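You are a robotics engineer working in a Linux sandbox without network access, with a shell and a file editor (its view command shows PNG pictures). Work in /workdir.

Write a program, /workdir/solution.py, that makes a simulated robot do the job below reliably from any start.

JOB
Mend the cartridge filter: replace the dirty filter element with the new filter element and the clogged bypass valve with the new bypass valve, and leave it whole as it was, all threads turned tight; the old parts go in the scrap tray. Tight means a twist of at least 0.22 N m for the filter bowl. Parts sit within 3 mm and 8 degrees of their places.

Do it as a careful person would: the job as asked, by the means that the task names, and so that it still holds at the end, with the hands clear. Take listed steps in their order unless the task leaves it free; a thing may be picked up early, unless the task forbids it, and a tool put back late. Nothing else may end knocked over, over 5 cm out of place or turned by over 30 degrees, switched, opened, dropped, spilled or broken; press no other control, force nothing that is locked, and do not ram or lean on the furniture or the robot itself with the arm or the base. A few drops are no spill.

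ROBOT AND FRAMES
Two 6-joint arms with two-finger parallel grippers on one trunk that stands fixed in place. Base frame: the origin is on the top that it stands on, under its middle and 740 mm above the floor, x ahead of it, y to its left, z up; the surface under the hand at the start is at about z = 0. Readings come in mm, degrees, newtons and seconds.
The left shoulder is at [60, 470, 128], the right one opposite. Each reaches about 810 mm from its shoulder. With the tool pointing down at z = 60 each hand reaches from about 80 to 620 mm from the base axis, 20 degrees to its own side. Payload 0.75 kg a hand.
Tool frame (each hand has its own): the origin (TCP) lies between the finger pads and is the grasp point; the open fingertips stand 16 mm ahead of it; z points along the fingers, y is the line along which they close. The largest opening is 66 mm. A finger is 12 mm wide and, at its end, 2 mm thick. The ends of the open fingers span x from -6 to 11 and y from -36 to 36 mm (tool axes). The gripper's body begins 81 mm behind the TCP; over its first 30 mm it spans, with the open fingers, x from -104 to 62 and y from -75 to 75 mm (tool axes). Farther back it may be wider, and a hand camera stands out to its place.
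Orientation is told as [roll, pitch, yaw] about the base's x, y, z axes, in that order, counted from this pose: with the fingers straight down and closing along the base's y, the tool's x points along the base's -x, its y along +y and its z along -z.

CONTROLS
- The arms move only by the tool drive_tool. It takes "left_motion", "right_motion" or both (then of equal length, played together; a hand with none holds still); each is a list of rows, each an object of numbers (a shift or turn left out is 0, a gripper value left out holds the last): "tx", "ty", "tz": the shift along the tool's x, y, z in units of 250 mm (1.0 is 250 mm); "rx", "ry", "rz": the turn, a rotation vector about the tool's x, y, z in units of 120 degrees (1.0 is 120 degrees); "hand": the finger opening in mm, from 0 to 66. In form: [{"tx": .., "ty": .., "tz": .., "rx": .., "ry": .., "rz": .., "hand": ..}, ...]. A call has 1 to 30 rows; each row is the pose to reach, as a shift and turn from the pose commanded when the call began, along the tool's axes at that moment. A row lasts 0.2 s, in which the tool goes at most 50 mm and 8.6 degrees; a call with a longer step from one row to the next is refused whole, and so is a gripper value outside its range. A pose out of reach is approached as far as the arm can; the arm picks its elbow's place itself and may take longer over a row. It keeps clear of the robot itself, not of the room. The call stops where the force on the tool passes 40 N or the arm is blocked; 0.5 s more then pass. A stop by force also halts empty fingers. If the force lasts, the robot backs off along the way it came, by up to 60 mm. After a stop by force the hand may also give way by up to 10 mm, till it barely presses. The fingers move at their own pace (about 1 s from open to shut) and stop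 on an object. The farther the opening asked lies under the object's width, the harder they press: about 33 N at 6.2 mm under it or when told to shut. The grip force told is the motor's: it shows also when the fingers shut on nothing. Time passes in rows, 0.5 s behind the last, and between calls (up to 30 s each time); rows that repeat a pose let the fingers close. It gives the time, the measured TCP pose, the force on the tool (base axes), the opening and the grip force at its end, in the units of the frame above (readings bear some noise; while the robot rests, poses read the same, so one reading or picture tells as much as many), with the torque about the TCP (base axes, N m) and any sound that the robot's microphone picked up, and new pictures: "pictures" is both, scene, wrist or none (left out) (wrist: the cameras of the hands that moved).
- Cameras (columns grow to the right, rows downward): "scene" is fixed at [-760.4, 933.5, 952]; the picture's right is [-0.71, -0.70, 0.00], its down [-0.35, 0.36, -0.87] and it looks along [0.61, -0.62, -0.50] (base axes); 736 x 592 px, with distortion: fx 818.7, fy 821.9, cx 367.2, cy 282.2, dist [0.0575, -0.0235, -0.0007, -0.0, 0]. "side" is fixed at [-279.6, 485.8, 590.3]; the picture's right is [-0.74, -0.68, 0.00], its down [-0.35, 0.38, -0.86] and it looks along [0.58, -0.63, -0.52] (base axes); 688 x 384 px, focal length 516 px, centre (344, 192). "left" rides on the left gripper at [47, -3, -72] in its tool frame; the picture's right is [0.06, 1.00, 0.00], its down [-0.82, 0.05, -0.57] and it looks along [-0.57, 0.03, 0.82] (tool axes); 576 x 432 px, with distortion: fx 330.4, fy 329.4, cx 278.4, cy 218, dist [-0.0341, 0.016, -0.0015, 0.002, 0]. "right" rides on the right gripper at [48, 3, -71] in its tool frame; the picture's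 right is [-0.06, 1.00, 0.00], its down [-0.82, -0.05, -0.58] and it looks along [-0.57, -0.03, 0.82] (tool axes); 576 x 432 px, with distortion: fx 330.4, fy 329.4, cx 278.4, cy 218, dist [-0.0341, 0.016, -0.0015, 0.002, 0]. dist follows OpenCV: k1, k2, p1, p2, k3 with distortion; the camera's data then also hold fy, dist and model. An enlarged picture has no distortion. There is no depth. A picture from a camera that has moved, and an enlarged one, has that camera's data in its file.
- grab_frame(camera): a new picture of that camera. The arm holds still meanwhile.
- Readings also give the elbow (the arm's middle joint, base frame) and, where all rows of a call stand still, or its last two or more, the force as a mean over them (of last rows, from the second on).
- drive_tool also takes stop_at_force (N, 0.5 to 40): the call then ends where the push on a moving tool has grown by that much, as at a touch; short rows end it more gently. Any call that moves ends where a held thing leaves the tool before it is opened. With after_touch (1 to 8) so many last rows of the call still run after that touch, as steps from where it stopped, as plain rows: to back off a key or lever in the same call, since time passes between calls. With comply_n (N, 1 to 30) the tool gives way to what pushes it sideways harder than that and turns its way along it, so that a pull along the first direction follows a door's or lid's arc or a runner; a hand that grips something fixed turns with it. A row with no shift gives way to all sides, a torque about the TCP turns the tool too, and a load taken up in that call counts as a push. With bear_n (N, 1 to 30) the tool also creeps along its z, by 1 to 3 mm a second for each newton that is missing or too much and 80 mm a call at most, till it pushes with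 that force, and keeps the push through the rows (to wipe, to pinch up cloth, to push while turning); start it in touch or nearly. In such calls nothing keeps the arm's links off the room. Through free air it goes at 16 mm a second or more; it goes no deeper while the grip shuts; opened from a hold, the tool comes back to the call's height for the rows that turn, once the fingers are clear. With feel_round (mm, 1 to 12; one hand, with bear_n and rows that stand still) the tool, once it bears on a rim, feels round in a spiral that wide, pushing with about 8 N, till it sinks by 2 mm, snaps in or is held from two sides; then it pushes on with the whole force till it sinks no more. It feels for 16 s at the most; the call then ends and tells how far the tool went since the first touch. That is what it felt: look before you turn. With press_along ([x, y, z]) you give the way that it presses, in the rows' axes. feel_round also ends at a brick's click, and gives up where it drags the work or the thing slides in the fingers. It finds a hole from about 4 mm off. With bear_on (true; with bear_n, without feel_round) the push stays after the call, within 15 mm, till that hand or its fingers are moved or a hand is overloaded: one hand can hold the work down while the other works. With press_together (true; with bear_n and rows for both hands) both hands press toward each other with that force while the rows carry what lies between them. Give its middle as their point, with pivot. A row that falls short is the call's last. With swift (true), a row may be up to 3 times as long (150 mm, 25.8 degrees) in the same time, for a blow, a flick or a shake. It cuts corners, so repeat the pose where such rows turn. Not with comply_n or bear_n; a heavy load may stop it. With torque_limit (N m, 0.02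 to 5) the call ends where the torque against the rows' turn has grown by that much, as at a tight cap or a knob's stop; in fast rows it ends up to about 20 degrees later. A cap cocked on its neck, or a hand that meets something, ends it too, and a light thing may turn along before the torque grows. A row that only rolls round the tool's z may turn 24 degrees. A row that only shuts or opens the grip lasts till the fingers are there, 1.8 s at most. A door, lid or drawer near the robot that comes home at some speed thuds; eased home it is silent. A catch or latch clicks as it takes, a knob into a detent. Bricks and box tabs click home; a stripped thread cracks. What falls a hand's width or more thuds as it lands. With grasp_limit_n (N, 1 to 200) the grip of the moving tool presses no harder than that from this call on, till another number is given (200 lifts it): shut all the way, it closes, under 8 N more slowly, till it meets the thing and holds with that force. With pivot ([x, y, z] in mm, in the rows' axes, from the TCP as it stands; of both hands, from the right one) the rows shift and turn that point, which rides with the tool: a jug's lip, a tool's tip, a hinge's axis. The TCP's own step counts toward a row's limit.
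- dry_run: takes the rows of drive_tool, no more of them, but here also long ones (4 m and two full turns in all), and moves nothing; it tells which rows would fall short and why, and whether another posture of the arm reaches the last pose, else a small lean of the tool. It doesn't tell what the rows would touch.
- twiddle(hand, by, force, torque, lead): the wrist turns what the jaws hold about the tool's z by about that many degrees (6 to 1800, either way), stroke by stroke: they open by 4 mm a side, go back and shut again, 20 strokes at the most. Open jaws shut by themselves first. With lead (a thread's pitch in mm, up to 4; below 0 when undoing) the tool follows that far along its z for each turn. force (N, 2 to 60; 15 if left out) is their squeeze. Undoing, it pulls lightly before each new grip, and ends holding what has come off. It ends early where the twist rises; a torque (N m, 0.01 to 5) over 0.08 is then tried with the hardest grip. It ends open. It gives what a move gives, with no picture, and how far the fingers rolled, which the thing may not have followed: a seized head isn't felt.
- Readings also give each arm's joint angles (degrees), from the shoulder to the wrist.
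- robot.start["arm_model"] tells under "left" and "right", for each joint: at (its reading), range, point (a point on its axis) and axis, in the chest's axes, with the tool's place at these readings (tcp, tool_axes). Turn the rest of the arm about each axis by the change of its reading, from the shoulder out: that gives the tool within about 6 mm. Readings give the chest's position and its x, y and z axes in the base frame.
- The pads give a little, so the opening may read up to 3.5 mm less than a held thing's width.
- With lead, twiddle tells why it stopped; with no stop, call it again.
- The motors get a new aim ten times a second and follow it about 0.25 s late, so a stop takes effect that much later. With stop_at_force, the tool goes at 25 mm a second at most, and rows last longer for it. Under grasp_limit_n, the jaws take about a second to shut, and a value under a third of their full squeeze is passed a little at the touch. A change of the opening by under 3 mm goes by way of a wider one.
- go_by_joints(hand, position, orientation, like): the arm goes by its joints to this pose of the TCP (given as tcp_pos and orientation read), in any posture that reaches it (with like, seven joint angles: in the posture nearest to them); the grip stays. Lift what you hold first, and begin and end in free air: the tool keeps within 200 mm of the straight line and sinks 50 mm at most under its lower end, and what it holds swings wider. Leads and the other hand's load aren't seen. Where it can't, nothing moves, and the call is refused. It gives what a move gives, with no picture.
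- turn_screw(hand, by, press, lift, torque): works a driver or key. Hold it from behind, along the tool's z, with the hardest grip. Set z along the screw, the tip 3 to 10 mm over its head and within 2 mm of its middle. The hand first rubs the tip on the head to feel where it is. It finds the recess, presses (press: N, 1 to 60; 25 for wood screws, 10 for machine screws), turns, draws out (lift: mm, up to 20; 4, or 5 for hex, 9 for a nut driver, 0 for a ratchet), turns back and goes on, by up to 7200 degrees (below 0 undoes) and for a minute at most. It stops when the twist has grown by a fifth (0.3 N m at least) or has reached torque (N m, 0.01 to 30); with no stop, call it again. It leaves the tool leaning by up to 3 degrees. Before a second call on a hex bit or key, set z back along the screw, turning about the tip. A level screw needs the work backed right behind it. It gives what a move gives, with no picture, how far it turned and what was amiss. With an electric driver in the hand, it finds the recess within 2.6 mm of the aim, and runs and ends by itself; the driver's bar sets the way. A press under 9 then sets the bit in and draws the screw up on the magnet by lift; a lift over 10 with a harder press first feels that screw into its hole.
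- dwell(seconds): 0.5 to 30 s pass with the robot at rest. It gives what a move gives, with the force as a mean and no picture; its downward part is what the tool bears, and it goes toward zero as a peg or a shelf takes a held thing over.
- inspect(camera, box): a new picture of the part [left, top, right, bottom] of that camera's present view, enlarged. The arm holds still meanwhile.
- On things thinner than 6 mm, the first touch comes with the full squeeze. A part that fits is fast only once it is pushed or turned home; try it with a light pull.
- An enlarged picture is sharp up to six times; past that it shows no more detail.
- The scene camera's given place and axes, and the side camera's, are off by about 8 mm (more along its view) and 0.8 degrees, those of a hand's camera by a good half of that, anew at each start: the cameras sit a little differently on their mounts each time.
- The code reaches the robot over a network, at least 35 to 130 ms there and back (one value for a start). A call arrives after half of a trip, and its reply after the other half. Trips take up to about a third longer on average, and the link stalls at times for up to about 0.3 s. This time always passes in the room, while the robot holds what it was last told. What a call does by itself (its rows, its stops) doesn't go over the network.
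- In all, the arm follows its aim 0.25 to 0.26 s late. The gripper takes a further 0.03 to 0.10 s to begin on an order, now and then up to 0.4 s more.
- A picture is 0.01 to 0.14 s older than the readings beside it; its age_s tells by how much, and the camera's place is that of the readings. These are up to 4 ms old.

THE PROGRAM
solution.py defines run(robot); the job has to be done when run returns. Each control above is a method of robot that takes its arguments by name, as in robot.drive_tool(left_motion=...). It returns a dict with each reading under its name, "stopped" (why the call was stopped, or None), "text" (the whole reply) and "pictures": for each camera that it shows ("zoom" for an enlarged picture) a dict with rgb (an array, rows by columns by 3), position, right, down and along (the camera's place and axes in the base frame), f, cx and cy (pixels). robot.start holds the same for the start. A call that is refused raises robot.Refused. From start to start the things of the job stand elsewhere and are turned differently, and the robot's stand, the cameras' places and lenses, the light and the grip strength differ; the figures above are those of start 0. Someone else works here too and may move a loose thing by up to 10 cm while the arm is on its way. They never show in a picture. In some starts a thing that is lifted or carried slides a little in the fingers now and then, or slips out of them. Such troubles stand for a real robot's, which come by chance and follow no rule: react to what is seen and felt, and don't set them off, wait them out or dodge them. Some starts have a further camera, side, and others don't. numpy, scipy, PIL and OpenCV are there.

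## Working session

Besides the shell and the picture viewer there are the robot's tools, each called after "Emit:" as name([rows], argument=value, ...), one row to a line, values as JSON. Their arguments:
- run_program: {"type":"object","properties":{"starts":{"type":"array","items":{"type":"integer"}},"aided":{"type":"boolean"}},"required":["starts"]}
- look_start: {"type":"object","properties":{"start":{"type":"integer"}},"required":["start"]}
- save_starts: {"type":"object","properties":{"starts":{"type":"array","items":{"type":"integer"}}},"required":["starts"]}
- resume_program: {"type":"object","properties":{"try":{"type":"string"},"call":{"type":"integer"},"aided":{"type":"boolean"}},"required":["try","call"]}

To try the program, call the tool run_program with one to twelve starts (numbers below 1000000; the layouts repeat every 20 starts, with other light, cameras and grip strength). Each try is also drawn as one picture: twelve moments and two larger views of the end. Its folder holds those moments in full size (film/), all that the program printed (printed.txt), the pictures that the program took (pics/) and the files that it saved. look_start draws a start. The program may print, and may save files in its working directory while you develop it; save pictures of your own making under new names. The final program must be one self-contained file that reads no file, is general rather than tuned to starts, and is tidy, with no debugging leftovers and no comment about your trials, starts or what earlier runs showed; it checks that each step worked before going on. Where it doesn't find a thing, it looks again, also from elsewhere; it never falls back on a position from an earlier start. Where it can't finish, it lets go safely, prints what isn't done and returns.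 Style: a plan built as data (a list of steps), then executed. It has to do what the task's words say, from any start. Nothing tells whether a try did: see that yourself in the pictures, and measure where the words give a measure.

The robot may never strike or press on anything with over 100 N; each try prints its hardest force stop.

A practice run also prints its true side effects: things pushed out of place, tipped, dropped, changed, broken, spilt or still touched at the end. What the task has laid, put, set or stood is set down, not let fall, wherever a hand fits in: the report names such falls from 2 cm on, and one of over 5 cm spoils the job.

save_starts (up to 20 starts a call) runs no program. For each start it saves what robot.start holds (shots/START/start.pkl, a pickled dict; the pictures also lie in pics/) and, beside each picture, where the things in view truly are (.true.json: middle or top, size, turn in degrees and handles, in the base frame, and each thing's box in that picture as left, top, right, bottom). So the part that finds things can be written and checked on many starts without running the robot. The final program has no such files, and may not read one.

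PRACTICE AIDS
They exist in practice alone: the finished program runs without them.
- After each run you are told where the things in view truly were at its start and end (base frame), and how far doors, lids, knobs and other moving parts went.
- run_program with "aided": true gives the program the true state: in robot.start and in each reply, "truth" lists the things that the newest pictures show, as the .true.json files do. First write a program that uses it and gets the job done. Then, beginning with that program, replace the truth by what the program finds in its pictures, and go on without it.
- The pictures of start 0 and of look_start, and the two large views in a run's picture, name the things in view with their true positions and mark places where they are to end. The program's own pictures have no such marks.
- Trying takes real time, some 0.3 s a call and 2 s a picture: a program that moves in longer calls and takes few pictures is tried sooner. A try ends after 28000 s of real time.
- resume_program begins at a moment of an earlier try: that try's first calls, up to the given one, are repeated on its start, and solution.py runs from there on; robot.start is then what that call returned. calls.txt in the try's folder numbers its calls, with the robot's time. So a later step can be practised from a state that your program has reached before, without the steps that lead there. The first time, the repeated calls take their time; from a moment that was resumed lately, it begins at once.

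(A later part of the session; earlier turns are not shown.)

```bash
cd /workdir && ls && wc -l src/*.py && cat src/10_geometry.py src/20_shapes.py
```

```text
ed.py
exp
good_v1.py
good_v2.py
lg.sh
ls_truth.py
mk.sh
mont.py
pics
runs
shots
sm.py
solution.py
src
st
start0
t1.sh
v
  189 src/10_geometry.py
  118 src/20_shapes.py
  202 src/30_vision.py
  114 src/35_things.py
  294 src/40_arm.py
   81 src/50_bench.py
  249 src/60_cell.py
  368 src/70_work.py
   46 src/80_job.py
 1661 total
import copy
import itertools
from dataclasses import dataclass
from functools import cached_property, lru_cache

import cv2
import numpy as np
from scipy.ndimage import gaussian_filter1d
from scipy.spatial.transform import Rotation

# ---------------------------------------------------------------------------
# Geometry. Lengths are in mm, angles in radians, poses are 4 x 4 matrices.
# ---------------------------------------------------------------------------

DEG = np.pi / 180
X, Y, Z = np.eye(3)


def unit(v):
    return v / np.maximum(np.linalg.norm(v, axis=-1, keepdims=True), 1e-12)


def length(v):
    return float(np.linalg.norm(v))


def pose(turn=np.eye(3), place=(0, 0, 0)):
    result = np.eye(4)
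    result[:3, :3], result[:3, 3] = turn, place
    return result


def shift(place):
    return pose(place=place)


def spin(vector):
    """The rotation matrix of a rotation vector."""
    return cv2.Rodrigues(np.asarray(vector, float))[0]


def spin_of(turn):
    return Rotation.from_matrix(turn).as_rotvec()


def nudge(six):
    return pose(spin(six[3:]), six[:3])


def inverse(frame):
    return pose(frame[:3, :3].T, -frame[:3, :3].T @ frame[:3, 3])


def offset(start, end):
    """Shift and rotation vector from one pose to another, in the axes of the first."""
    step = inverse(start) @ end
    return np.r_[step[:3, 3], spin_of(step[:3, :3])]


def carry(frame, points):
    return np.asarray(points) @ frame[:3, :3].T + frame[:3, 3]


def angle_between(a, b):
    return float(np.arctan2(length(np.cross(a, b)), np.dot(a, b)))


def swing(a, b):
    """The shortest rotation that takes direction a to direction b."""
    axis = np.cross(a, b)
    if length(axis) < 1e-9:
        axis = np.cross(a, X if abs(a[0]) < 0.9 else Y)
    return spin(unit(axis) * angle_between(a, b))


def tilt_of(frame):
    return angle_between(frame[:3, 2], Z)


def plumb(frame, about=np.zeros(3)):
    """The pose turned about one of its points until its z axis is vertical."""
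    upright = swing(frame[:3, 2], Z * np.sign(frame[2, 2])) @ frame[:3, :3]
    return pose(upright, carry(frame, about)) @ shift(-about)


def turned_about(place, vectors):
    """Poses that turn about a place by each of the rotation vectors."""
    frames = np.tile(np.eye(4), (len(vectors), 1, 1))
    frames[:, :3, :3] = Rotation.from_rotvec(vectors).as_matrix()
    return shift(place) @ frames @ shift(-place)


def lattice(*spans):
    """All combinations of values from -span to span, for (span, step) pairs."""
    axes = [np.arange(-round(span / step), round(span / step) + 1) * step for span, step in spans]
    return np.stack(np.meshgrid(*axes, indexing="ij"), -1).reshape(-1, len(spans))


def slopes(function, at, step=1e-5):
    """Value and Jacobian of a vector function."""
    value = function(at)
    return value, np.array([(function(at + step * e) - value) / step for e in np.eye(len(at))]).T


class Solid:
    """A convex body between two rings of corners.

    `lines` names the edges that show in pictures: o outline, s its sides only, t top rim, b bottom rim.
    A hollow one has those edges but hides and blocks nothing.
    """

    def __init__(self, low, high, lines="", hollow=False):
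        low, high = np.array(low, float), np.array(high, float)
        self.corners, self.lines, self.hollow = np.vstack([low, high]), lines, hollow
        self.middle = self.corners.mean(0)
        self.radius = np.linalg.norm(self.corners - self.middle, axis=1).max()
        low_next, high_next = np.roll(low, -1, 0), np.roll(high, -1, 0)
        self.normals = np.vstack([unit(np.cross(high_next - low, high - low_next)), -Z, Z])
        self.limits = (self.corners @ self.normals.T).max(0)
        self.segments = np.stack([np.vstack([low, high, low]), np.vstack([low_next, high_next, high])], 1)

    def showing(self, eye):
        facing = self.normals @ eye > self.limits
        side, bottom, top = facing[:-2], facing[-2], facing[-1]
        outline = "o" in self.lines
        return np.r_[(side | bottom) if "b" in self.lines else (side != bottom) & outline,
                     (side | top) if "t" in self.lines else (side != top) & outline,
                     (side != np.roll(side, 1)) & (outline or "s" in self.lines)]

    def hides(self, points, eye, margin):
        sight = unit(points - eye)
        near = np.linalg.norm(np.cross(sight, self.middle - eye), axis=1) < self.radius + 2 * abs(margin)
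        room = self.limits + margin - points[near] @ self.normals.T
        rate = (eye - points[near]) @ self.normals.T + 1e-12
        enter = np.where(rate < 0, room / rate, 0).max(1, initial=0)
        leave = np.where(rate > 0, room / rate, 1).min(1, initial=1)
        near[near] = enter < leave
        return near

    def roof(self, frame, places):
        """The height of its upper side over each place (x, y); 0 beside it."""
        normals = self.normals @ frame[:3, :3].T + 1e-9
        heights = (self.limits + normals @ frame[:3, 3] - places @ normals[:, :2].T) / normals[:, 2]
        top, bottom = heights[..., normals[:, 2] > 0].min(-1), heights[..., normals[:, 2] < 0].max(-1)
        return np.where(top > bottom, top, 0)


def drum(radius, z0, z1, lines="", at=(0, 0), top_radius=None, sides=36, hollow=False):
    turn = np.arange(sides) * 2 * np.pi / sides

    def ring(r, z):
        return np.c_[at[0] + r * np.cos(turn), at[1] + r * np.sin(turn), np.full(sides, z)]
    return Solid(ring(radius, z0), ring(top_radius or radius, z1), lines, hollow)


def slab(half_x, half_y, corner, z0, z1, lines="", at=(0, 0), draft=0.0, hollow=False):
    turn = np.concatenate([(k + np.linspace(0, 1, 4)) * np.pi / 2 for k in range(4)])
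    centres = np.repeat([(1, 1), (-1, 1), (-1, -1), (1, -1)], 4, 0) * (half_x - corner, half_y - corner)

    def ring(r, z):
        return np.c_[at + centres + r * np.c_[np.cos(turn), np.sin(turn)], np.full(16, z)]
    return Solid(ring(corner - draft, z0), ring(corner, z1), lines, hollow)


def hidden(points, eye, bodies, margin):
    """Which points the bodies, given as (solids, pose), hide from the eye."""
    result = np.zeros(len(points), bool)
    for solids, frame in bodies:
        back = inverse(frame)
        local, local_eye = carry(back, points), carry(back, eye)
        for solid in solids:
            if not solid.hollow:
                result |= solid.hides(local, local_eye, margin)
    return result


def edge_samples(solids, eye, spacing):
    """Points and directions on those edges of a shape that an eye in its frame sees, at even angles apart."""
    ends = np.concatenate([s.segments[s.showing(eye)] for s in solids])
    size = np.linalg.norm(unit(ends[:, 1] - eye) - unit(ends[:, 0] - eye), axis=1)
    total = np.cumsum(size)
    marks = np.arange(spacing / 2, total[-1], spacing)
    which = np.searchsorted(total, marks)
    run = ends[which, 1] - ends[which, 0]
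    points = ends[which, 1] - run * ((total[which] - marks) / size[which])[:, None]
    keep = ~hidden(points, eye, [(solids, np.eye(4))], -0.15)
    return points[keep], unit(run[keep])


# ---------------------------------------------------------------------------
# Shapes
# ---------------------------------------------------------------------------

OPEN = 66.0
PINCH = np.array([1.0, 0.0, 9.0])  # the point between the pads that takes hold, in the tool frame
POINTING_DOWN = np.diag([-1.0, 1.0, -1.0])
CORNERS = list(itertools.product((1, -1), (1, -1)))


def finger_wedges(gap, depth, lines=""):
    """Both fingers in the tool frame, from their tips back over the given depth."""
    def ring(back, side):
        x0, x1 = -1.66 - 0.316 * back, 8.33 + 0.218 * back
        y0, y1 = gap / 2 + 0.077 * back, gap / 2 + 1.64 + 0.375 * back
        return [(x, side * y, 15.74 - back) for x, y in ((x0, y0), (x1, y0), (x1, y1), (x0, y1))][::side]
    return [Solid(ring(depth, side), ring(0, side), lines) for side in (1, -1)]


@lru_cache(maxsize=None)
def finger_shape(gap):
    knuckles = [slab(24, 19, 4, -81, -34, at=(1, side * (gap / 2 + 21))) for side in (1, -1)]
    return finger_wedges(gap, 40, "o") + finger_wedges(gap, 75) + knuckles


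@lru_cache(maxsize=None)
def hand_points(gap):
    """Points all over the hand, in the tool frame."""
    fingers = [wedge.corners[:4] for depth in range(1, 60, 4) for wedge in finger_wedges(gap, depth)]
    knuckles = [lattice((24, 12), (19, 19), (23, 23)) + (1, side * (gap / 2 + 21), -57) for side in (1, -1)]
    camera = lattice((13, 13), (16, 16), (13, 13)) + (50, 0, -80)
    rail = lattice((33, 11), (75, 15), (18, 18)) + (0, 0, -99)
    box = lattice((39, 13), (28, 14), (34, 34)) + (-66, 0, -130)
    wrist = lattice((46, 23), (46, 23), (50, 25)) + (0, 0, -190)
    return np.vstack([*fingers, *knuckles, camera, rail, box, wrist])


def grip_pose(grip):
    """The hand's pose in the frame of what it holds."""
    lean, pinch, _ = grip
    return pose(spin(Y * lean * DEG) @ POINTING_DOWN, Z * pinch) @ shift(-PINCH)


def opening_for(grip):
    return min(OPEN, 1.55 * grip[2])


class Shape:
    """Solids about a z axis that rises from the foot, with the tilts at which they rest and the ways to hold them.

    A grip is (angle between the fingers and the axis in degrees, height of the pinch on the axis, width there).
    """

    def __init__(self, solids, rests=(0,), grips=(), reversible=False):
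        self.solids, self.rests, self.reversible = solids, rests, reversible
        self.grips = sorted({(sign * lean, pinch, width) for lean, pinch, width in grips for sign in (1, -1)})
        self.round, self.lying = bool(grips), [tilt for tilt in rests if tilt % 180]
        self.corners = np.vstack([solid.corners for solid in solids])
        self.middle = Z * self.corners[:, 2].max() / 2
        self.radius = np.linalg.norm(self.corners - self.middle, axis=1).max()

    def resting(self, place, tilt=0, heading=0):
        """Its pose with the middle over a place and the lowest point on it; angles in degrees."""
        frame = pose(spin(Z * heading * DEG) @ spin(Y * tilt * DEG)) @ shift(-self.middle)
        return shift(place - Z * carry(frame, self.corners)[:, 2].min()) @ frame

    def attitudes(self, step):
        """The tilts and headings at which it may rest."""
        span = 360 if self.round and not self.reversible else 180
        propped = {np.mean(self.lying)} if self.lying else set()
        return [(tilt, heading) for tilt in sorted({*self.rests, *propped})
                for heading in ([0] if self.round and tilt % 180 == 0 else np.arange(0, span, step) - 90)]


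BLOCK_TOP = 26.0
THREAD_PITCH, THREAD_LENGTH = 2.5, 7.5
TIGHT = 0.38  # N m; the job asks for 0.22
HEXAGON = (0, 97.5, 36)
HEAD_BASE = [slab(62, 52, 6, 0, 6, "o"), slab(41.1, 41.1, 7, 6, BLOCK_TOP, "t"),
             *[drum(6.3, 6, 7, "t", at=(53.1 * a, 43.1 * b), sides=20) for a, b in CORNERS],
             *[drum(4.4, 7, 11, at=(53.1 * a, 43.1 * b), sides=8) for a, b in CORNERS],
             *[slab(9, 7, 1, 9, 23, at=(50 * a, 20 * b)) for a, b in CORNERS]]


def bowl_solids(z):
    return [drum(38, z, z + 14, "o"), drum(34.3, z + 14, z + 80, "s"),
            drum(34.3, z + 80, z + 87, "t", top_radius=31.2), drum(19.5, z + 87, z + 104, sides=12)]


HEAD = Shape([*HEAD_BASE, drum(33.4, BLOCK_TOP, 38), drum(9, 38, 72)])
FILTER = Shape(HEAD_BASE + bowl_solids(BLOCK_TOP))
RACK = Shape([slab(72.3, 38.2, 4, 0, 16, "o"), *[drum(8.6, 16, 30, at=(32.3 * a, 0), sides=12) for a in (1, -1)]])
TRAY = Shape([slab(94.6, 57.1, 10, 0, 29.5, "ot", draft=3, hollow=True), slab(91, 53.5, 7, 0, 4),
              *[slab(2.5, 51, 1, 0, 29.4, at=(92 * a, 0)) for a in (1, -1)],
              *[slab(89, 2.5, 1, 0, 29.4, at=(0, 54.5 * a)) for a in (1, -1)]])
BOWL = Shape(bowl_solids(0), (0, 93), [HEXAGON, (30, 98, 36), (45, 98.5, 36), (60, 100, 36)])
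ELEMENT = Shape([drum(26.7, 0, 62, "stb"), drum(9.6, 0, 62, "tb", hollow=True)], (0, 90),
                [(lean, 31 + 12 * np.cos(lean * DEG), 54) for lean in (0, 15, 30, 45, 60, 75, 90)], reversible=True)
VALVE = Shape([drum(8.2, 0, 11, "sb", top_radius=9.2), drum(15, 11, 14, "o"),
               drum(11, 14, 29.8, "st", top_radius=10.8)], (0, 61, 104, 180),
              [*[(lean, 24.5, 22) for lean in (0, 15, 30, 45, 60, 75, 90)],
               *[(lean, 3.5, 18) for lean in (105, 120, 135, 150, 180)]])

FILTER_HEAD, FILTER_BOWL, SCRAP_TRAY, PARTS_RACK = "filter head", "filter bowl", "scrap tray", "parts rack"
OLD_ELEMENT, OLD_VALVE = "dirty filter element", "clogged bypass valve"
NEW_ELEMENT, NEW_VALVE = "new filter element", "new bypass valve"
THINGS = {  # the shape, the colours that give it away, and its other colours
    FILTER_HEAD: (FILTER, ["red"], ["pale", "grey", "dark"]),
    FILTER_BOWL: (BOWL, ["grey", "black"], ["dark", "tan", "pale", "amber"]),
    SCRAP_TRAY: (TRAY, ["orange"], []),
    PARTS_RACK: (RACK, ["grey", "black"], ["dark"]),
    OLD_ELEMENT: (ELEMENT, ["grey", "black"], ["dark", "tan", "pale", "brown"]),
    OLD_VALVE: (VALVE, ["brown", "tan", "black"], ["dark", "grey", "pale"]),
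    NEW_ELEMENT: (ELEMENT, ["amber"], ["dark", "grey", "pale", "tan"]),
    NEW_VALVE: (VALVE, ["green"], []),
}
```

```bash
cd /workdir && cat src/70_work.py
```

```text
# ---------------------------------------------------------------------------
# Where parts go
# ---------------------------------------------------------------------------

@dataclass
class Seat:
    """A place on the filter's axis. A part goes in and out straight, by way of the heights above it given."""
    level: float
    stations: tuple
    steepest_grip: float

    def placements(self, work, thing, obstacles):
        return [(0, shift(Z * self.level))]

    def holds(self, work, thing):
        miss = thing.middle - thing.shape.middle - Z * self.level
        return length(miss[:2]) < 3 and -9 < miss[2] < 3 and thing.tilt < 6 * DEG


@dataclass
class Surface:
    """Anywhere on the floor of the named thing or, without a name, on the bench."""
    level: float
    name: str = None
    steepest_grip = 180

    def placements(self, work, thing, obstacles, lying=False):
        shape = thing.shape
        dislike = np.linalg.norm(GROUND, axis=2) / 150
        if self.name:
            dislike = -np.linalg.norm(GROUND - work.things[self.name].middle, axis=2) / 40
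        for other in work.things.values():
            if other.shape.round and other.pose is not None and other is not thing:
                dislike += 3 * np.exp(-(np.linalg.norm((GROUND - other.middle)[..., :2], axis=2) / 110) ** 2)
        attitudes = [a for a in shape.attitudes(45) if a[0] in shape.lying] if lying else [(0, 0)]
        spots = obstacles.spots(self.level, shape.radius if lying else shape.corners[:, 0].max(), dislike)
        return [(cost, shape.resting(place, *attitude)) for cost, place in itertools.islice(spots, 6 if lying else 12)
                for attitude in attitudes]

    def holds(self, work, thing):
        if not self.name:
            return (thing.middle - thing.shape.middle)[2] < 20 and thing.tilt < 12 * DEG
        container = work.things[self.name]
        corners = carry(inverse(container.pose) @ thing.pose, thing.shape.corners)
        inside = np.all(abs(corners[:, :2]) < container.shape.corners[:, :2].max(0))
        return inside and corners[:, 2].min() < self.level + 4


SEATS = {ELEMENT: Seat(BLOCK_TOP, (52,), 30), VALVE: Seat(77, (15,), 30),
         BOWL: Seat(BLOCK_TOP + THREAD_LENGTH, (82, 59, 9), 0)}
IN_FILTER = "its seat"
IN_TRAY = Surface(4, SCRAP_TRAY)
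ON_BENCH = Surface(0)


# ---------------------------------------------------------------------------
# Handling the parts
# ---------------------------------------------------------------------------

BACKED_OFF = shift(-55 * Z)
GUARDED = {"stop_at_force": 25}


class Mechanic(Workplace):
    def grasps(self, shape, frame, obstacles, steepest=180):
        """For each (arm, grip) that can take or leave a part at this pose: the least cost, and the hand's pose."""
        heading = np.arctan2(frame[1, 2], frame[0, 2])
        level = pose(spin(Z * heading) @ spin(Y * tilt_of(frame)), carry(frame, shape.middle))
        flips = [pose(spin(Y * np.pi * k)) for k in range(1 + shape.reversible)]
        sides = [level @ flip @ pose(spin(Z * k * 30 * DEG), -shape.middle) for flip in flips for k in range(12)]
        result = {}
        for grip, side in itertools.product([grip for grip in shape.grips if abs(grip[0]) <= steepest], sides):
            tool, points = side @ grip_pose(grip), hand_points(opening_for(grip))
            slant = angle_between(tool[:3, 2], -Z)
            arms = [arm for arm in self.arms if slant < 65 * DEG and arm.reaches(tool)
                    and arm.reaches(tool @ BACKED_OFF) and arm.reaches(shift(50 * Z) @ tool)]
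            if not arms:
                continue
            room = np.min([obstacles.room(tool @ shift(-back * Z), points) for back in (0, 25, 55)], 0)
            for arm in arms if room.min() > 0 else ():
                q = arm.model.joints(tool)
                cost = ((slant / (30 * DEG)) ** 2 + 1.5 / room.min() + 8 / room[points[:, 2] < -20].min()
                        + (30 * DEG / q[2]) ** 2 + 0.1 * abs(q[5]) + self.chance.uniform(0, 0.1))
                if cost < result.get((arm, grip), (np.inf,))[0]:
                    result[arm, grip] = cost, tool
        return result

    def next_leg(self, thing, goal):
        """The first leg of the cheapest way to the goal, with stops on the bench to change hand or grip.

        Gives the arm, the grip, the hand's poses at both ends, and the goal or stop at which the leg ends.
        """
        shape, obstacles = thing.shape, self.obstacles(thing)
        starts = {(self.arm, self.load.grip): (0, None)} if self.load else self.grasps(shape, thing.pose, obstacles)
        onward = {}

        def offer(grasps, extra, where):
            for key, (cost, tool) in grasps.items():
                if cost + extra < onward.get(key, (np.inf,))[0]:
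                    onward[key] = cost + extra, tool, where

        def cheapest(grasps):
            return min(((cost + onward[key][0], key) for key, (cost, _) in grasps.items() if key in onward),
                       key=lambda choice: choice[0], default=(np.inf, None))
        at_goal = self.obstacles(thing, self.things[FILTER_HEAD]) if isinstance(goal, Seat) else obstacles
        for cost, frame in goal.placements(self, thing, at_goal):
            offer(self.grasps(shape, frame, at_goal, goal.steepest_grip), cost, goal)
        for lying, good_enough in ((False, 12), (True, 30)):
            if starts and cheapest(starts)[0] > good_enough:
                stops = [(cost, self.grasps(shape, frame, obstacles))
                         for cost, frame in ON_BENCH.placements(self, thing, obstacles, lying)]
                for cost, grasps in stops * 2:
                    offer(grasps, cheapest(grasps)[0] + cost + 6, ON_BENCH)
        key = cheapest(starts)[1]
        if key is None:
            raise Trouble(f"no hand can take the {thing.name} from where it is to where it has to go")
        return (*key, starts[key][1], *onward[key][1:])

    def pinch(self, thing, grip):
        """Shut the fingers on a part; on the bowl's hexagon, turn until they lie on two flats."""
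        arm = self.arm
        arm.grip(0)
        if thing.shape is BOWL and grip[0] == 0:
            turn = 30 * DEG - np.arccos(min(1.0, (arm.gap + 0.9) / 40))
            for angle in (turn, -2 * turn):
                if 35.5 < arm.gap < 41:
                    arm.grip(opening_for(grip))
                    arm.roll(angle)
                    arm.grip(0)
        if not -4 < arm.gap - grip[2] < 4.5:
            raise Trouble(f"the fingers missed the {thing.name}")

    def let_go(self, opening):
        self.load = None
        self.arm.grip(opening)
        self.arm.move(self.arm.tool @ BACKED_OFF, stride=10, touching=True)

    def note_load(self, thing, grip, tool):
        """Note that the hand took a part at this pose; shutting has centred it between the fingers."""
        hold = inverse(grip_pose(grip))
        miss = carry(inverse(tool), thing.middle) - carry(hold, thing.shape.middle)
        self.load = Load(thing, grip, shift(miss * (1, 0, 1)) @ hold, tool)

    def draw_out(self):
        """Lift a load that isn't free yet: straight off the filter if it sits there, else off the ground."""
        arm, load = self.arm, self.load
        if not load or load.resting is None:
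            return
        shape = load.thing.shape
        on_filter = length(carry(load.resting @ load.hold, shape.middle)[:2]) < 15
        for rise in SEATS[shape].stations[::-1] if on_filter else (25,):
            higher = arm.raised(load.resting, rise + 3, load.hold[:3, 3])
            if higher is None:
                raise Trouble(f"the {arm.side} arm can't lift the {load.thing.name}")
            if higher[2, 3] > arm.tool[2, 3]:
                arm.go(higher, stride=8, touching=True)
        load.resting = None

    def pick(self, thing, views, arm, grip, tool):
        self.travel(arm, tool @ BACKED_OFF)
        view, others, before = self.snap(), self.bodies(thing), thing.pose
        score, frame = refine(thing, [*views, view], before, others)
        seen = likeness(thing, view, frame, others)
        if seen is not None and seen < 0.4:
            raise Trouble(f"the {thing.name} has moved")
        thing.pose = self.settled(thing, [*views, view], frame, before)
        tool = thing.pose @ inverse(before) @ tool
        arm.go(tool @ shift(-33 * Z), stride=15, hand=opening_for(grip))
        arm.settle(tool @ shift(-33 * Z), across=1.2, height=2)
        try:
            arm.go(tool, stride=5, touching=True, **GUARDED)
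            arm.settle(tool)
            self.pinch(thing, grip)
        except Trouble:
            self.let_go(max(opening_for(grip), min(OPEN, arm.gap + 10)))
            raise
        self.note_load(thing, grip, arm.tool)

    def check_hold(self):
        """See that the load is still there, and how it has slid in the fingers."""
        load, view = self.load, self.snap()
        thing = load.thing
        if self.has_lost_load():
            raise Trouble(f"the {thing.name} slipped out of the fingers")
        load.hold = seen_hold(thing.shape, view, self.arm.tool, load.hold, self.bodies(thing))

    def has_lost_load(self):
        return self.arm.gap < self.load.grip[2] - 6

    def check_spot(self, thing, frame):
        """Look whether the place on the bench that is meant for a part is still free."""
        middle, radius = carry(frame, thing.shape.middle) * (1, 1, 0), thing.shape.corners[:, 0].max() + 5
        view = self.look_at(middle, 60)
        probes = middle + lattice((radius, 3), (radius, 3), (0, 1))
        probes = probes[(np.linalg.norm(probes - middle, axis=1) < radius) & view.sees(probes, self.bodies(), 4)]
        if np.sum(~view.shows("bench", "yellow")[view.pixels_of(probes)]) > 40:
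            self.bench.doubt(middle, radius)
            raise Trouble(f"something lies where the {thing.name} was to stand")

    def hover(self, frame, height):
        """Carry the load to above a pose. Gives the hand's pose that would put it there."""
        arm, load = self.arm, self.load
        above = arm.raised(frame @ inverse(load.hold), height, load.hold[:3, 3])
        if above is None:
            raise Trouble(f"the {arm.side} arm can't reach there with the {load.thing.name}")
        self.travel(arm, above)
        self.check_hold()
        return frame @ inverse(load.hold)

    def set_down(self, frame, where):
        arm, load = self.arm, self.load
        tool = self.hover(frame, 45)
        if where.name:
            container = self.things[where.name]
            fit = fit_edges([arm.view], container.shape.solids, container.pose, spread(2, 1), self.bodies(container))
            if fit.count > 40 and fit.matched < 0.35:
                raise Trouble(f"the {where.name} has moved")
        load.resting = tool
        arm.go(shift(9 * Z) @ tool, stride=5, touching=True, **GUARDED)
        arm.move(shift(-3.5 * Z) @ tool, stride=3, touching=True, **GUARDED)
        if arm.tool[2, 3] > tool[2, 3] + 6:
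            raise Trouble(f"something is in the way under the {load.thing.name}")
        load.thing.pose = shift((arm.tool[:3, 3] - tool[:3, 3]) * (1, 1, 0)) @ frame
        self.let_go(opening_for(load.grip))

    def insert(self, frame, seat):
        """Lower the load into its seat, and feel round for the opening where it catches."""
        arm, load = self.arm, self.load
        tool = load.resting = self.hover(frame, seat.stations[0] + 12)
        for rise in seat.stations:
            station = arm.raised(tool, rise, load.hold[:3, 3], most=12)
            if station is None:
                raise Trouble(f"the {load.thing.name} has turned too far in the fingers")
            arm.go(station, stride=5, touching=True, **GUARDED)
            arm.settle(station, height=2)
        for rise in [r for r in (seat.stations[-1] - 10, seat.stations[-1] - 18, 8) if 2 < r < rise - 9] + [-3]:
            arm.move(shift(rise * Z) @ tool, stride=3, touching=True, **GUARDED)
            if arm.tool[2, 3] - tool[2, 3] > max(rise, 0) + 3.5:
                down = (arm.tool[:3, :3].T @ -Z).round(4).tolist()
                arm.drive([arm.aim] * 3, bear_n=6, feel_round=7, press_along=down)
                if arm.tool[2, 3] - tool[2, 3] < 3.5:
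                    break
                if arm.tool[2, 3] - tool[2, 3] > max(rise, 0) + 5:
                    raise Trouble(f"the {load.thing.name} doesn't go into its seat")
        load.thing.pose = frame
        self.let_go(opening_for(load.grip))

    def bring(self, name, goal):
        """Take a part to its goal, and see that it is there."""
        thing = self.things[name]
        goal = SEATS[thing.shape] if goal is IN_FILTER else goal
        for _ in range(6):
            self.draw_out()
            if goal is IN_TRAY:
                self.locate(self.things[goal.name])
            if not self.load:
                views = self.locate(thing)
                if goal.holds(self, thing):
                    return
            arm, grip, start, end, where = self.next_leg(thing, goal)
            frame = end @ inverse(grip_pose(grip))
            if where is ON_BENCH:
                self.check_spot(thing, frame)
            if not self.load:
                self.pick(thing, views, arm, grip, start)
                self.draw_out()
            (self.insert if isinstance(where, Seat) else self.set_down)(frame, where)
        raise Trouble(f"the {name} doesn't stay where it is put")

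    def reach_hexagon(self):
        """Look at the bowl on the filter, and bring the handier arm over it. Gives its height on the thread."""
        bowl = self.things[FILTER_BOWL]
        self.locate(bowl)
        grasps = self.grasps(BOWL, shift(Z * bowl.pose[2, 3]), self.obstacles(bowl), steepest=0)
        if not grasps or not SEATS[BOWL].holds(self, bowl):
            raise Trouble("the filter bowl isn't on its thread within reach")
        (arm, _), (_, tool) = min(grasps.items(), key=lambda item: item[1][0])
        self.travel(arm, tool @ BACKED_OFF)
        self.snap()
        return bowl.pose[2, 3] - BLOCK_TOP

    def on_hexagon(self, rise):
        """The hand's pose, as it is rolled now, on the bowl at this height on the thread."""
        return pose(plumb(self.arm.tool)[:3, :3], Z * (BLOCK_TOP + rise + grip_pose(HEXAGON)[2, 3]))

    def take_hexagon(self, rise, roll):
        """Let the bowl go, roll the wrist to about this angle by whole flats, and take hold again."""
        arm = self.arm
        arm.grip(opening_for(HEXAGON))
        arm.go(self.on_hexagon(rise + 5), stride=5, **GUARDED)
        arm.roll(np.round((roll - arm.q[5]) / (60 * DEG)) * 60 * DEG)
        arm.settle(self.on_hexagon(rise), across=1)
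        self.pinch(self.things[FILTER_BOWL], HEXAGON)

    def stroke(self, way, rise, **options):
        """Turn the bowl through the wrist's range, in (1) or out (-1). Gives its new height, and why it stopped."""
        arm, on_thread = self.arm, np.clip(rise, 0, THREAD_LENGTH)
        self.take_hexagon(on_thread, -way * 120 * DEG)
        arm.move(self.on_hexagon(on_thread - way), touching=True)
        before = arm.q[5]
        stopped = arm.roll(way * 155 * DEG - before, **options)
        return rise - (arm.q[5] - before) / (2 * np.pi) * THREAD_PITCH, stopped

    def unscrew(self):
        """Undo the bowl until a light pull lifts it. Ends holding it."""
        bowl, head = self.things[FILTER_BOWL], self.things[FILTER_HEAD]
        if head.shape is FILTER:
            head.shape, bowl.pose = HEAD, shift(Z * BLOCK_TOP)
            for name in (OLD_ELEMENT, OLD_VALVE):
                self.things[name].pose = shift(Z * SEATS[self.things[name].shape].level)
        rise, arm = self.reach_hexagon(), self.arm
        for _ in range(9):
            rise, _ = self.stroke(-1, rise)
            if rise > THREAD_LENGTH + 0.4:
                self.take_hexagon(THREAD_LENGTH, 0)
                tool = arm.tool
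                arm.move(shift(12 * Z) @ tool, stride=3, touching=True, stop_at_force=20)
                if arm.tool[2, 3] > tool[2, 3] + 4.5:
                    bowl.pose = shift(Z * SEATS[BOWL].level)
                    return self.note_load(bowl, HEXAGON, tool)
                arm.move(tool, stride=3, touching=True)
        raise Trouble("the filter bowl doesn't come off its thread")

    def tighten(self):
        """Screw the bowl down until the twist is well over the least asked, and see that it has closed."""
        bowl = self.things[FILTER_BOWL]
        rise, arm, drags = self.reach_hexagon(), self.arm, []

        def twist():
            return arm.read("moment")[2] - np.median(drags or [0.05])
        for _ in range(8):
            rise, stopped = self.stroke(1, rise, step=8 * DEG, torque_limit=0.15)
            if twist() > 0.15 or (stopped and rise < 1):
                break
            drags.append(arm.read("moment")[2])
        self.take_hexagon(max(rise, 0), 0)
        for _ in range(24):
            arm.roll(2.5 * DEG, step=1.3 * DEG)
            reached = twist()
            if reached > TIGHT:
                break
        self.let_go(opening_for(HEXAGON))
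        bowl.pose = shift(Z * BLOCK_TOP)
        _, bowl.pose = refine(bowl, self.locate(bowl), bowl.pose, self.bodies(bowl))
        if reached < TIGHT or length(bowl.pose[:3, 3] - Z * BLOCK_TOP) > 2.5:
            raise Trouble("the filter bowl isn't screwed down tight")

    def recover(self):
        """After trouble: note a load that is gone, and open a hand that has none."""
        arm, load = self.arm, self.load
        if load and self.has_lost_load():
            thing = load.thing
            below = carry(arm.tool @ load.hold, thing.shape.middle) * (1, 1, 0)
            seated = length(below) < 8
            level = SEATS[thing.shape].level if seated else heights_of(self.bodies(thing))[cells_of(below)]
            thing.pose, self.load = thing.shape.resting(below + Z * level), None
        elif not load and arm.read("grip_force") > 5 and arm.gap > 5:
            self.let_go(min(OPEN, arm.gap + 15))

    def stand_clear(self):
        """Set down what is still held, and take the hand away."""
        if self.load:
            self.draw_out()
            _, grip, _, end, _ = self.next_leg(self.load.thing, ON_BENCH)
            self.set_down(end @ inverse(grip_pose(grip)), ON_BENCH)
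        self.travel(self.arm, self.arm.rest)
```

```bash
cd /workdir && cat src/80_job.py src/60_cell.py
```

```text
# ---------------------------------------------------------------------------
# The job
# ---------------------------------------------------------------------------

PLAN = [
    ("find the filter", Mechanic.find_filter),
    ("find the scrap tray and the new parts", Mechanic.survey, (SCRAP_TRAY, NEW_ELEMENT, NEW_VALVE), (PARTS_RACK,)),
    ("have the new bypass valve stand upright", Mechanic.bring, NEW_VALVE, ON_BENCH),
    ("have the new filter element stand upright", Mechanic.bring, NEW_ELEMENT, ON_BENCH),
    ("unscrew the filter bowl", Mechanic.unscrew),
    ("stand the filter bowl on the bench", Mechanic.bring, FILTER_BOWL, ON_BENCH),
    ("put the clogged bypass valve in the scrap tray", Mechanic.bring, OLD_VALVE, IN_TRAY),
    ("put the dirty filter element in the scrap tray", Mechanic.bring, OLD_ELEMENT, IN_TRAY),
    ("fit the new filter element", Mechanic.bring, NEW_ELEMENT, IN_FILTER),
    ("fit the new bypass valve", Mechanic.bring, NEW_VALVE, IN_FILTER),
    ("put the filter bowl back", Mechanic.bring, FILTER_BOWL, IN_FILTER),
    ("screw the filter bowl tight", Mechanic.tighten),
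    ("see that the clogged bypass valve is still in the tray", Mechanic.bring, OLD_VALVE, IN_TRAY),
    ("see that the dirty filter element is still in the tray", Mechanic.bring, OLD_ELEMENT, IN_TRAY),
]
ATTEMPTS = 6


def attempt(mechanic, action, *arguments):
    """Do one step, trying again after trouble. Gives the last trouble, or None if it worked."""
    last = None
    for _ in range(ATTEMPTS):
        try:
            mechanic.recover()
            action(mechanic, *arguments)
            return None
        except Trouble as trouble:
            last = trouble
    return last


def run(robot):
    mechanic = Mechanic(robot)
    for number, (_, *step) in enumerate(PLAN):
        trouble = attempt(mechanic, *step)
        if trouble:
            print(f"Stopped: {trouble}. Not done: {'; '.join(words for words, *_ in PLAN[number:])}.")
            break
    trouble = attempt(mechanic, Mechanic.stand_clear)
    if trouble:
        print(f"The hands are not clear: {trouble}.")
# ---------------------------------------------------------------------------
# Getting about and looking
# ---------------------------------------------------------------------------

def outlooks():
    """Ways for a hand to look at something: (cost, direction from it to the camera, the hand's rotation)."""
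    rays = {(-0.33, 0, 1): 0, (-0.45, 0, 1): 0.2, (-0.25, 0.5, 1): 1, (-0.25, -0.5, 1): 1}
    round_about = range(0, 360, 45)
    for zenith, azimuth, yaw, ray in itertools.product((12, 27, 42), round_about, round_about, rays):
        direction = spin(Z * azimuth * DEG) @ spin(Y * zenith * DEG) @ Z
        turn = spin(Z * yaw * DEG) @ POINTING_DOWN
        turn = swing(turn @ ray, -direction) @ turn
        yield rays[ray] + abs(zenith - 27) / 30 + angle_between(turn[:, 2], -Z) ** 2, direction, turn


@dataclass
class Load:
    """What the working hand holds."""
    thing: Thing
    grip: tuple
    hold: np.ndarray  # the thing's pose in the tool frame
    resting: np.ndarray  # the hand's pose at which the thing rests on its place; None once it is lifted clear


class Workplace:
    """What is known of the bench, and the two arms, of which one works while the other rests."""

    def __init__(self, robot):
        link = Link(robot)
        self.arms = [Arm(link, side) for side in SIDES]
        self.arm, self.load = self.arms[0], None
        self.things = {name: Thing(name, *looks) for name, looks in THINGS.items()}
        self.bench = Bench()
        self.outlooks = [np.array(column) for column in zip(*outlooks())]
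        self.chance = np.random.default_rng(0)

    def bodies(self, *without):
        return [(t.shape.solids, t.pose) for t in self.things.values() if t.pose is not None and t not in without]

    def obstacles(self, *without):
        mast = ([drum(55, 0, 600)], self.arm.model.stand)
        bodies = self.bodies(*without, self.load and self.load.thing)
        return Obstacles(np.maximum(heights_of([mast, *bodies]), self.bench.heaps()))

    def outline(self):
        """Points over the working hand and its load, in the tool frame."""
        if not self.load:
            return hand_points(OPEN)
        corners = self.load.thing.shape.corners
        body = np.vstack([corners * (share, share, 1) for share in (1, 0.5)])
        return np.vstack([hand_points(self.arm.gap), carry(self.load.hold, body)])

    def travel(self, arm, goal):
        """Take a hand to a pose by the lowest way that is clear, after the other has gone to rest."""
        if arm is not self.arm:
            self.travel(self.arm, self.arm.rest)
            self.arm = arm
        obstacles, points, start = self.obstacles(), self.outline(), arm.tool
        pivot = self.load.hold[:3, 3] if self.load else np.zeros(3)

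        def is_clear(first, last, need):
            first, last = arm.model.joints(first), arm.model.joints(last)
            return all(arm.linkage.allows(q, passing=True) and obstacles.room(arm.model.tool(q), points).min() >= need
                       for q in [first, *arm.arc(first, last)])
        heights = np.arange(min(start[2, 3], goal[2, 3]), max(start[2, 3], goal[2, 3], 340) + 20, 20)
        for need, detour, height in itertools.product((12, 4), ([], [arm.rest]), heights):
            ends = [arm.raised(t, height - t[2, 3], pivot) if height > t[2, 3] else t for t in (start, goal)]
            way = [ends[0], *detour, ends[1]]
            if all(t is not None for t in ends) and all(is_clear(a, b, need) for a, b in zip(way, way[1:])):
                if way[0] is not start:
                    arm.go(way[0], stride=20)
                arm.go(*way[1:], hand=None if self.load else OPEN)
                if way[-1] is not goal:
                    arm.go(goal, stride=20)
                return
        raise Trouble(f"there is no clear way for the {arm.side} hand")

    def snap(self):
        """A picture from the working hand. It also corrects that arm's calibration and adds to the map."""
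        model, head = self.arm.model, self.things[FILTER_HEAD]
        view, q = self.arm.picture()
        if self.load:
            self.load.thing.pose = model.tool(q) @ self.load.hold
        if head.pose is None:
            return view
        solids, others, start, doubt = head.shape.solids, self.bodies(head), head.pose, model.doubt(q)
        unsure = np.trace(doubt[:3, :3]) > 4 ** 2
        if unsure:
            turns = lattice((11, 0.6), (11, 0.6), (9, 1.5)) * DEG @ view.pose[:3, :3].T
            start = best_trial(view, solids, start, turned_about(view.eye, turns), others)
        fit = fit_edges([view], solids, head.pose, 4 * doubt, others, (8, 6, 4, 3, 2, 2), start)
        if fit.matched > 0.7 and fit.count > 110:
            model.learn(lambda values: model.camera(q, values), view, fit)
            self.arm.place_view(view, q)
        elif unsure:
            return view
        self.bench.note(view)
        return view

    def look_at(self, place, radius, thing=None, arm=None, unlike=()):
        """Take a picture of a place from a free and unblocked spot that differs from the views given."""
        probes = place + 0.7 * radius * unit(lattice((1, 1), (1, 1), (0, 1)))
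        obstacles, points = self.obstacles(), self.outline()
        costs, directions, turns = self.outlooks
        costs = costs + self.chance.uniform(0, 0.3, len(costs)) + 30 * bool(self.load) * (1 + turns[:, 2, 2])

        def turn_from(turn):
            return Rotation.from_matrix(turn.T @ turns).magnitude()
        for view in unlike:
            costs = costs + 3 * np.exp(6 * (directions @ unit(view.eye - place) - 1))
            costs = costs + 1.5 * np.exp(-turn_from(view.blockers[0][1][:3, :3]) ** 2)
        choices = []
        for hand in [arm or self.arm] if arm or self.load else self.arms:
            now = hand.tool
            for step, farther in enumerate((1, 1.2, 1.45, 1.75, 2.1)):
                spots = place + (130 + 2 * radius) * farther * directions - turns @ hand.model.told_mount[:3, 3]
                total = (costs + 0.6 * step + 0.3 * turn_from(now[:3, :3]) + (hand is not self.arm)
                         + np.linalg.norm(spots - now[:3, 3], axis=1) / 600)
                choices += [(cost, hand, turn, spot) for cost, turn, spot in zip(total, turns, spots)]
        screens = [(solids, frame) for solids, frame in self.bodies(thing, self.load and self.load.thing)
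                   if length((frame[:3, 3] - place)[:2]) > 5]
        best = (np.inf, None, None)
        for cost, hand, turn, spot in sorted(choices, key=lambda choice: choice[0]):
            if cost > best[0] - 0.3:
                break
            tool = pose(turn, spot)
            if hand.reaches(tool) and obstacles.room(tool, points).min() >= 20:
                trial = copy.copy(hand.view)
                hand.place_view(trial, hand.model.joints(tool), hand.gap if self.load else OPEN)
                held = [(self.load.thing.shape.solids, tool @ self.load.hold)] if self.load else []
                cost += 6 * (1 - trial.sees(probes, screens + held).mean())
                best = min(best, (cost, hand, tool), key=lambda choice: choice[0])
        if best[1] is None:
            raise OutOfSight("no hand gets a view of that place")
        self.travel(*best[1:])
        return self.snap()

    def search(self, thing, views, count=4):
        """Likenesses and poses of what may be the thing: in front of the robot, and in nothing but the filter."""
        others = self.bodies(thing)
        heights = heights_of(others)
        places = (GROUND + heights[..., None] * Z)[::3, ::3].reshape(-1, 3)
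        found = candidates(thing, views, others, places[carry(inverse(self.arm.model.stand), places)[:, 0] > 0], count)
        middles = [carry(frame, thing.shape.middle) for _, frame in found]
        return [result for result, middle in zip(found, middles)
                if middle[2] > heights[cells_of(middle)] or length(middle[:2]) < 25 - thing.shape.radius / 3]

    def sweep(self, near):
        """Wide views of the bench in front of the robot, beginning near a place."""
        places = carry(self.arm.model.stand, lattice((150, 150), (480, 160), (0, 1)) + 280 * X)
        for place in sorted(places, key=lambda p: length(p - near)):
            try:
                view = self.look_at(place, 95)
            except OutOfSight:
                continue
            yield view

    def settled(self, thing, views, frame, guess):
        """A fitted pose, stood exactly upright on what is under it if it nearly is so."""
        shape, others = thing.shape, self.bodies(thing)
        if shape.round and shape.radius * np.sin(tilt_of(frame)) > 2.7:
            return frame
        frame = plumb(frame, shape.middle)
        foot, guessed = (carry(f, shape.corners)[:, 2].min() for f in (frame, guess))
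        under = heights_of(others)[cells_of(frame[:3, 3])]
        level = next((z for z in (under, guessed) if abs(z - foot) < 3), foot) if shape.round else 0
        doubt = spread((3, 3, 0.01), (0.01, 0.01, 0.01 if shape.round else 2))
        return fit_edges(views, shape.solids, shift(Z * (level - foot)) @ frame, doubt, others, (4, 3, 2)).pose

    def examine(self, thing, guess, arm=None, leads=2):
        """Look at a guessed pose from two sides. If the thing is there or near, note its pose and give the views."""
        shape, views = thing.shape, []
        middle = carry(guess, shape.middle)
        known, thing.pose = thing.pose, guess
        try:
            while len(views) < 2:
                views.append(self.look_at(middle, shape.radius, thing, self.arm if views else arm, views))
        except OutOfSight:
            return None
        finally:
            thing.pose = known
        results = [refine(thing, views, guess, self.bodies(thing))]
        if results[0][0] < 0.72:
            results += self.search(thing, views)
        results = [(score, length(carry(frame, shape.middle) - middle), frame) for score, frame in results]
        score, away, frame = max(results, key=lambda result: result[0] - np.sqrt(result[1]) / 60)
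        if away < 25 and score > 0.55:
            thing.pose = self.settled(thing, views, frame, guess)
            self.bench.explain(shape.solids, thing.pose)
            return views
        return self.examine(thing, frame, leads=leads - 1) if score > 0.35 and leads else None

    def locate(self, thing, arm=None):
        """Find a thing: where it was last, else anywhere on the bench. Gives two close views of it."""
        last = thing.pose
        views = last is not None and self.examine(thing, last, arm)
        if views:
            return views
        for view in self.sweep(np.zeros(3) if last is None else last[:3, 3]):
            for score, frame in self.search(thing, [view])[:2]:
                views = score > 0.5 and self.examine(thing, frame)
                if views:
                    return views
            thing.pose = last
        raise Trouble(f"the {thing.name} is nowhere to be seen")

    def find_filter(self):
        """Find the filter, make its frame the common one, and calibrate both arms on pictures of it."""
        head = self.things[FILTER_HEAD]
        head.pose, self.bench = None, Bench()
        for arm in self.arms:
            arm.model = Calibration(arm.linkage, arm.model.told_mount)
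            arm.find_fingers()
            arm.go(arm.rest, hand=OPEN)
        for view in self.sweep(self.chance.normal(280 * X, 30)):
            score, frame = next(iter(self.search(head, [view])), (0, None))
            if score > 0.68:
                break
        else:
            raise Trouble("the filter is nowhere to be seen")
        head.pose = np.eye(4)
        self.bench.explain(head.shape.solids, head.pose)
        for arm in self.arms:
            arm.model.stand = inverse(shift(-Z * frame[2, 3]) @ plumb(frame))
        for arm in sorted(self.arms, key=lambda a: a is not self.arm):
            views = []
            while len(arm.model.sightings) < 7 or not arm.model.knows_fingers:
                if len(views) > len(arm.model.sightings) + 3 or len(views) > 12:
                    raise Trouble(f"the {arm.side} hand's camera doesn't make out the filter and the fingers")
                views.append(self.look_at(20 * Z, 80, head, arm, views))
                if not arm.model.knows_fingers:
                    arm.find_fingers()

    def survey(self, wanted, others):
        """Map the bench round the filter, and find the things that the job needs and others that stand there."""
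        ring = [spin(Z * angle * DEG) @ X * (150, 220, 0) for angle in range(0, 360, 40)]
        ring.sort(key=lambda place: length(place - self.arm.rest[:3, 3]))
        views = [self.look_at(place, 90) for place in ring]
        for name in sorted((*wanted, *others), key=lambda n: -self.things[n].shape.radius):
            thing = self.things[name]
            score, frame = next(iter(self.search(thing, views, 6)), (0, None))
            if score > 0.55:
                thing.pose = self.settled(thing, views, frame, frame)
                self.bench.explain(thing.shape.solids, thing.pose)
        for name in wanted:
            if self.things[name].pose is None:
                self.locate(self.things[name])
```

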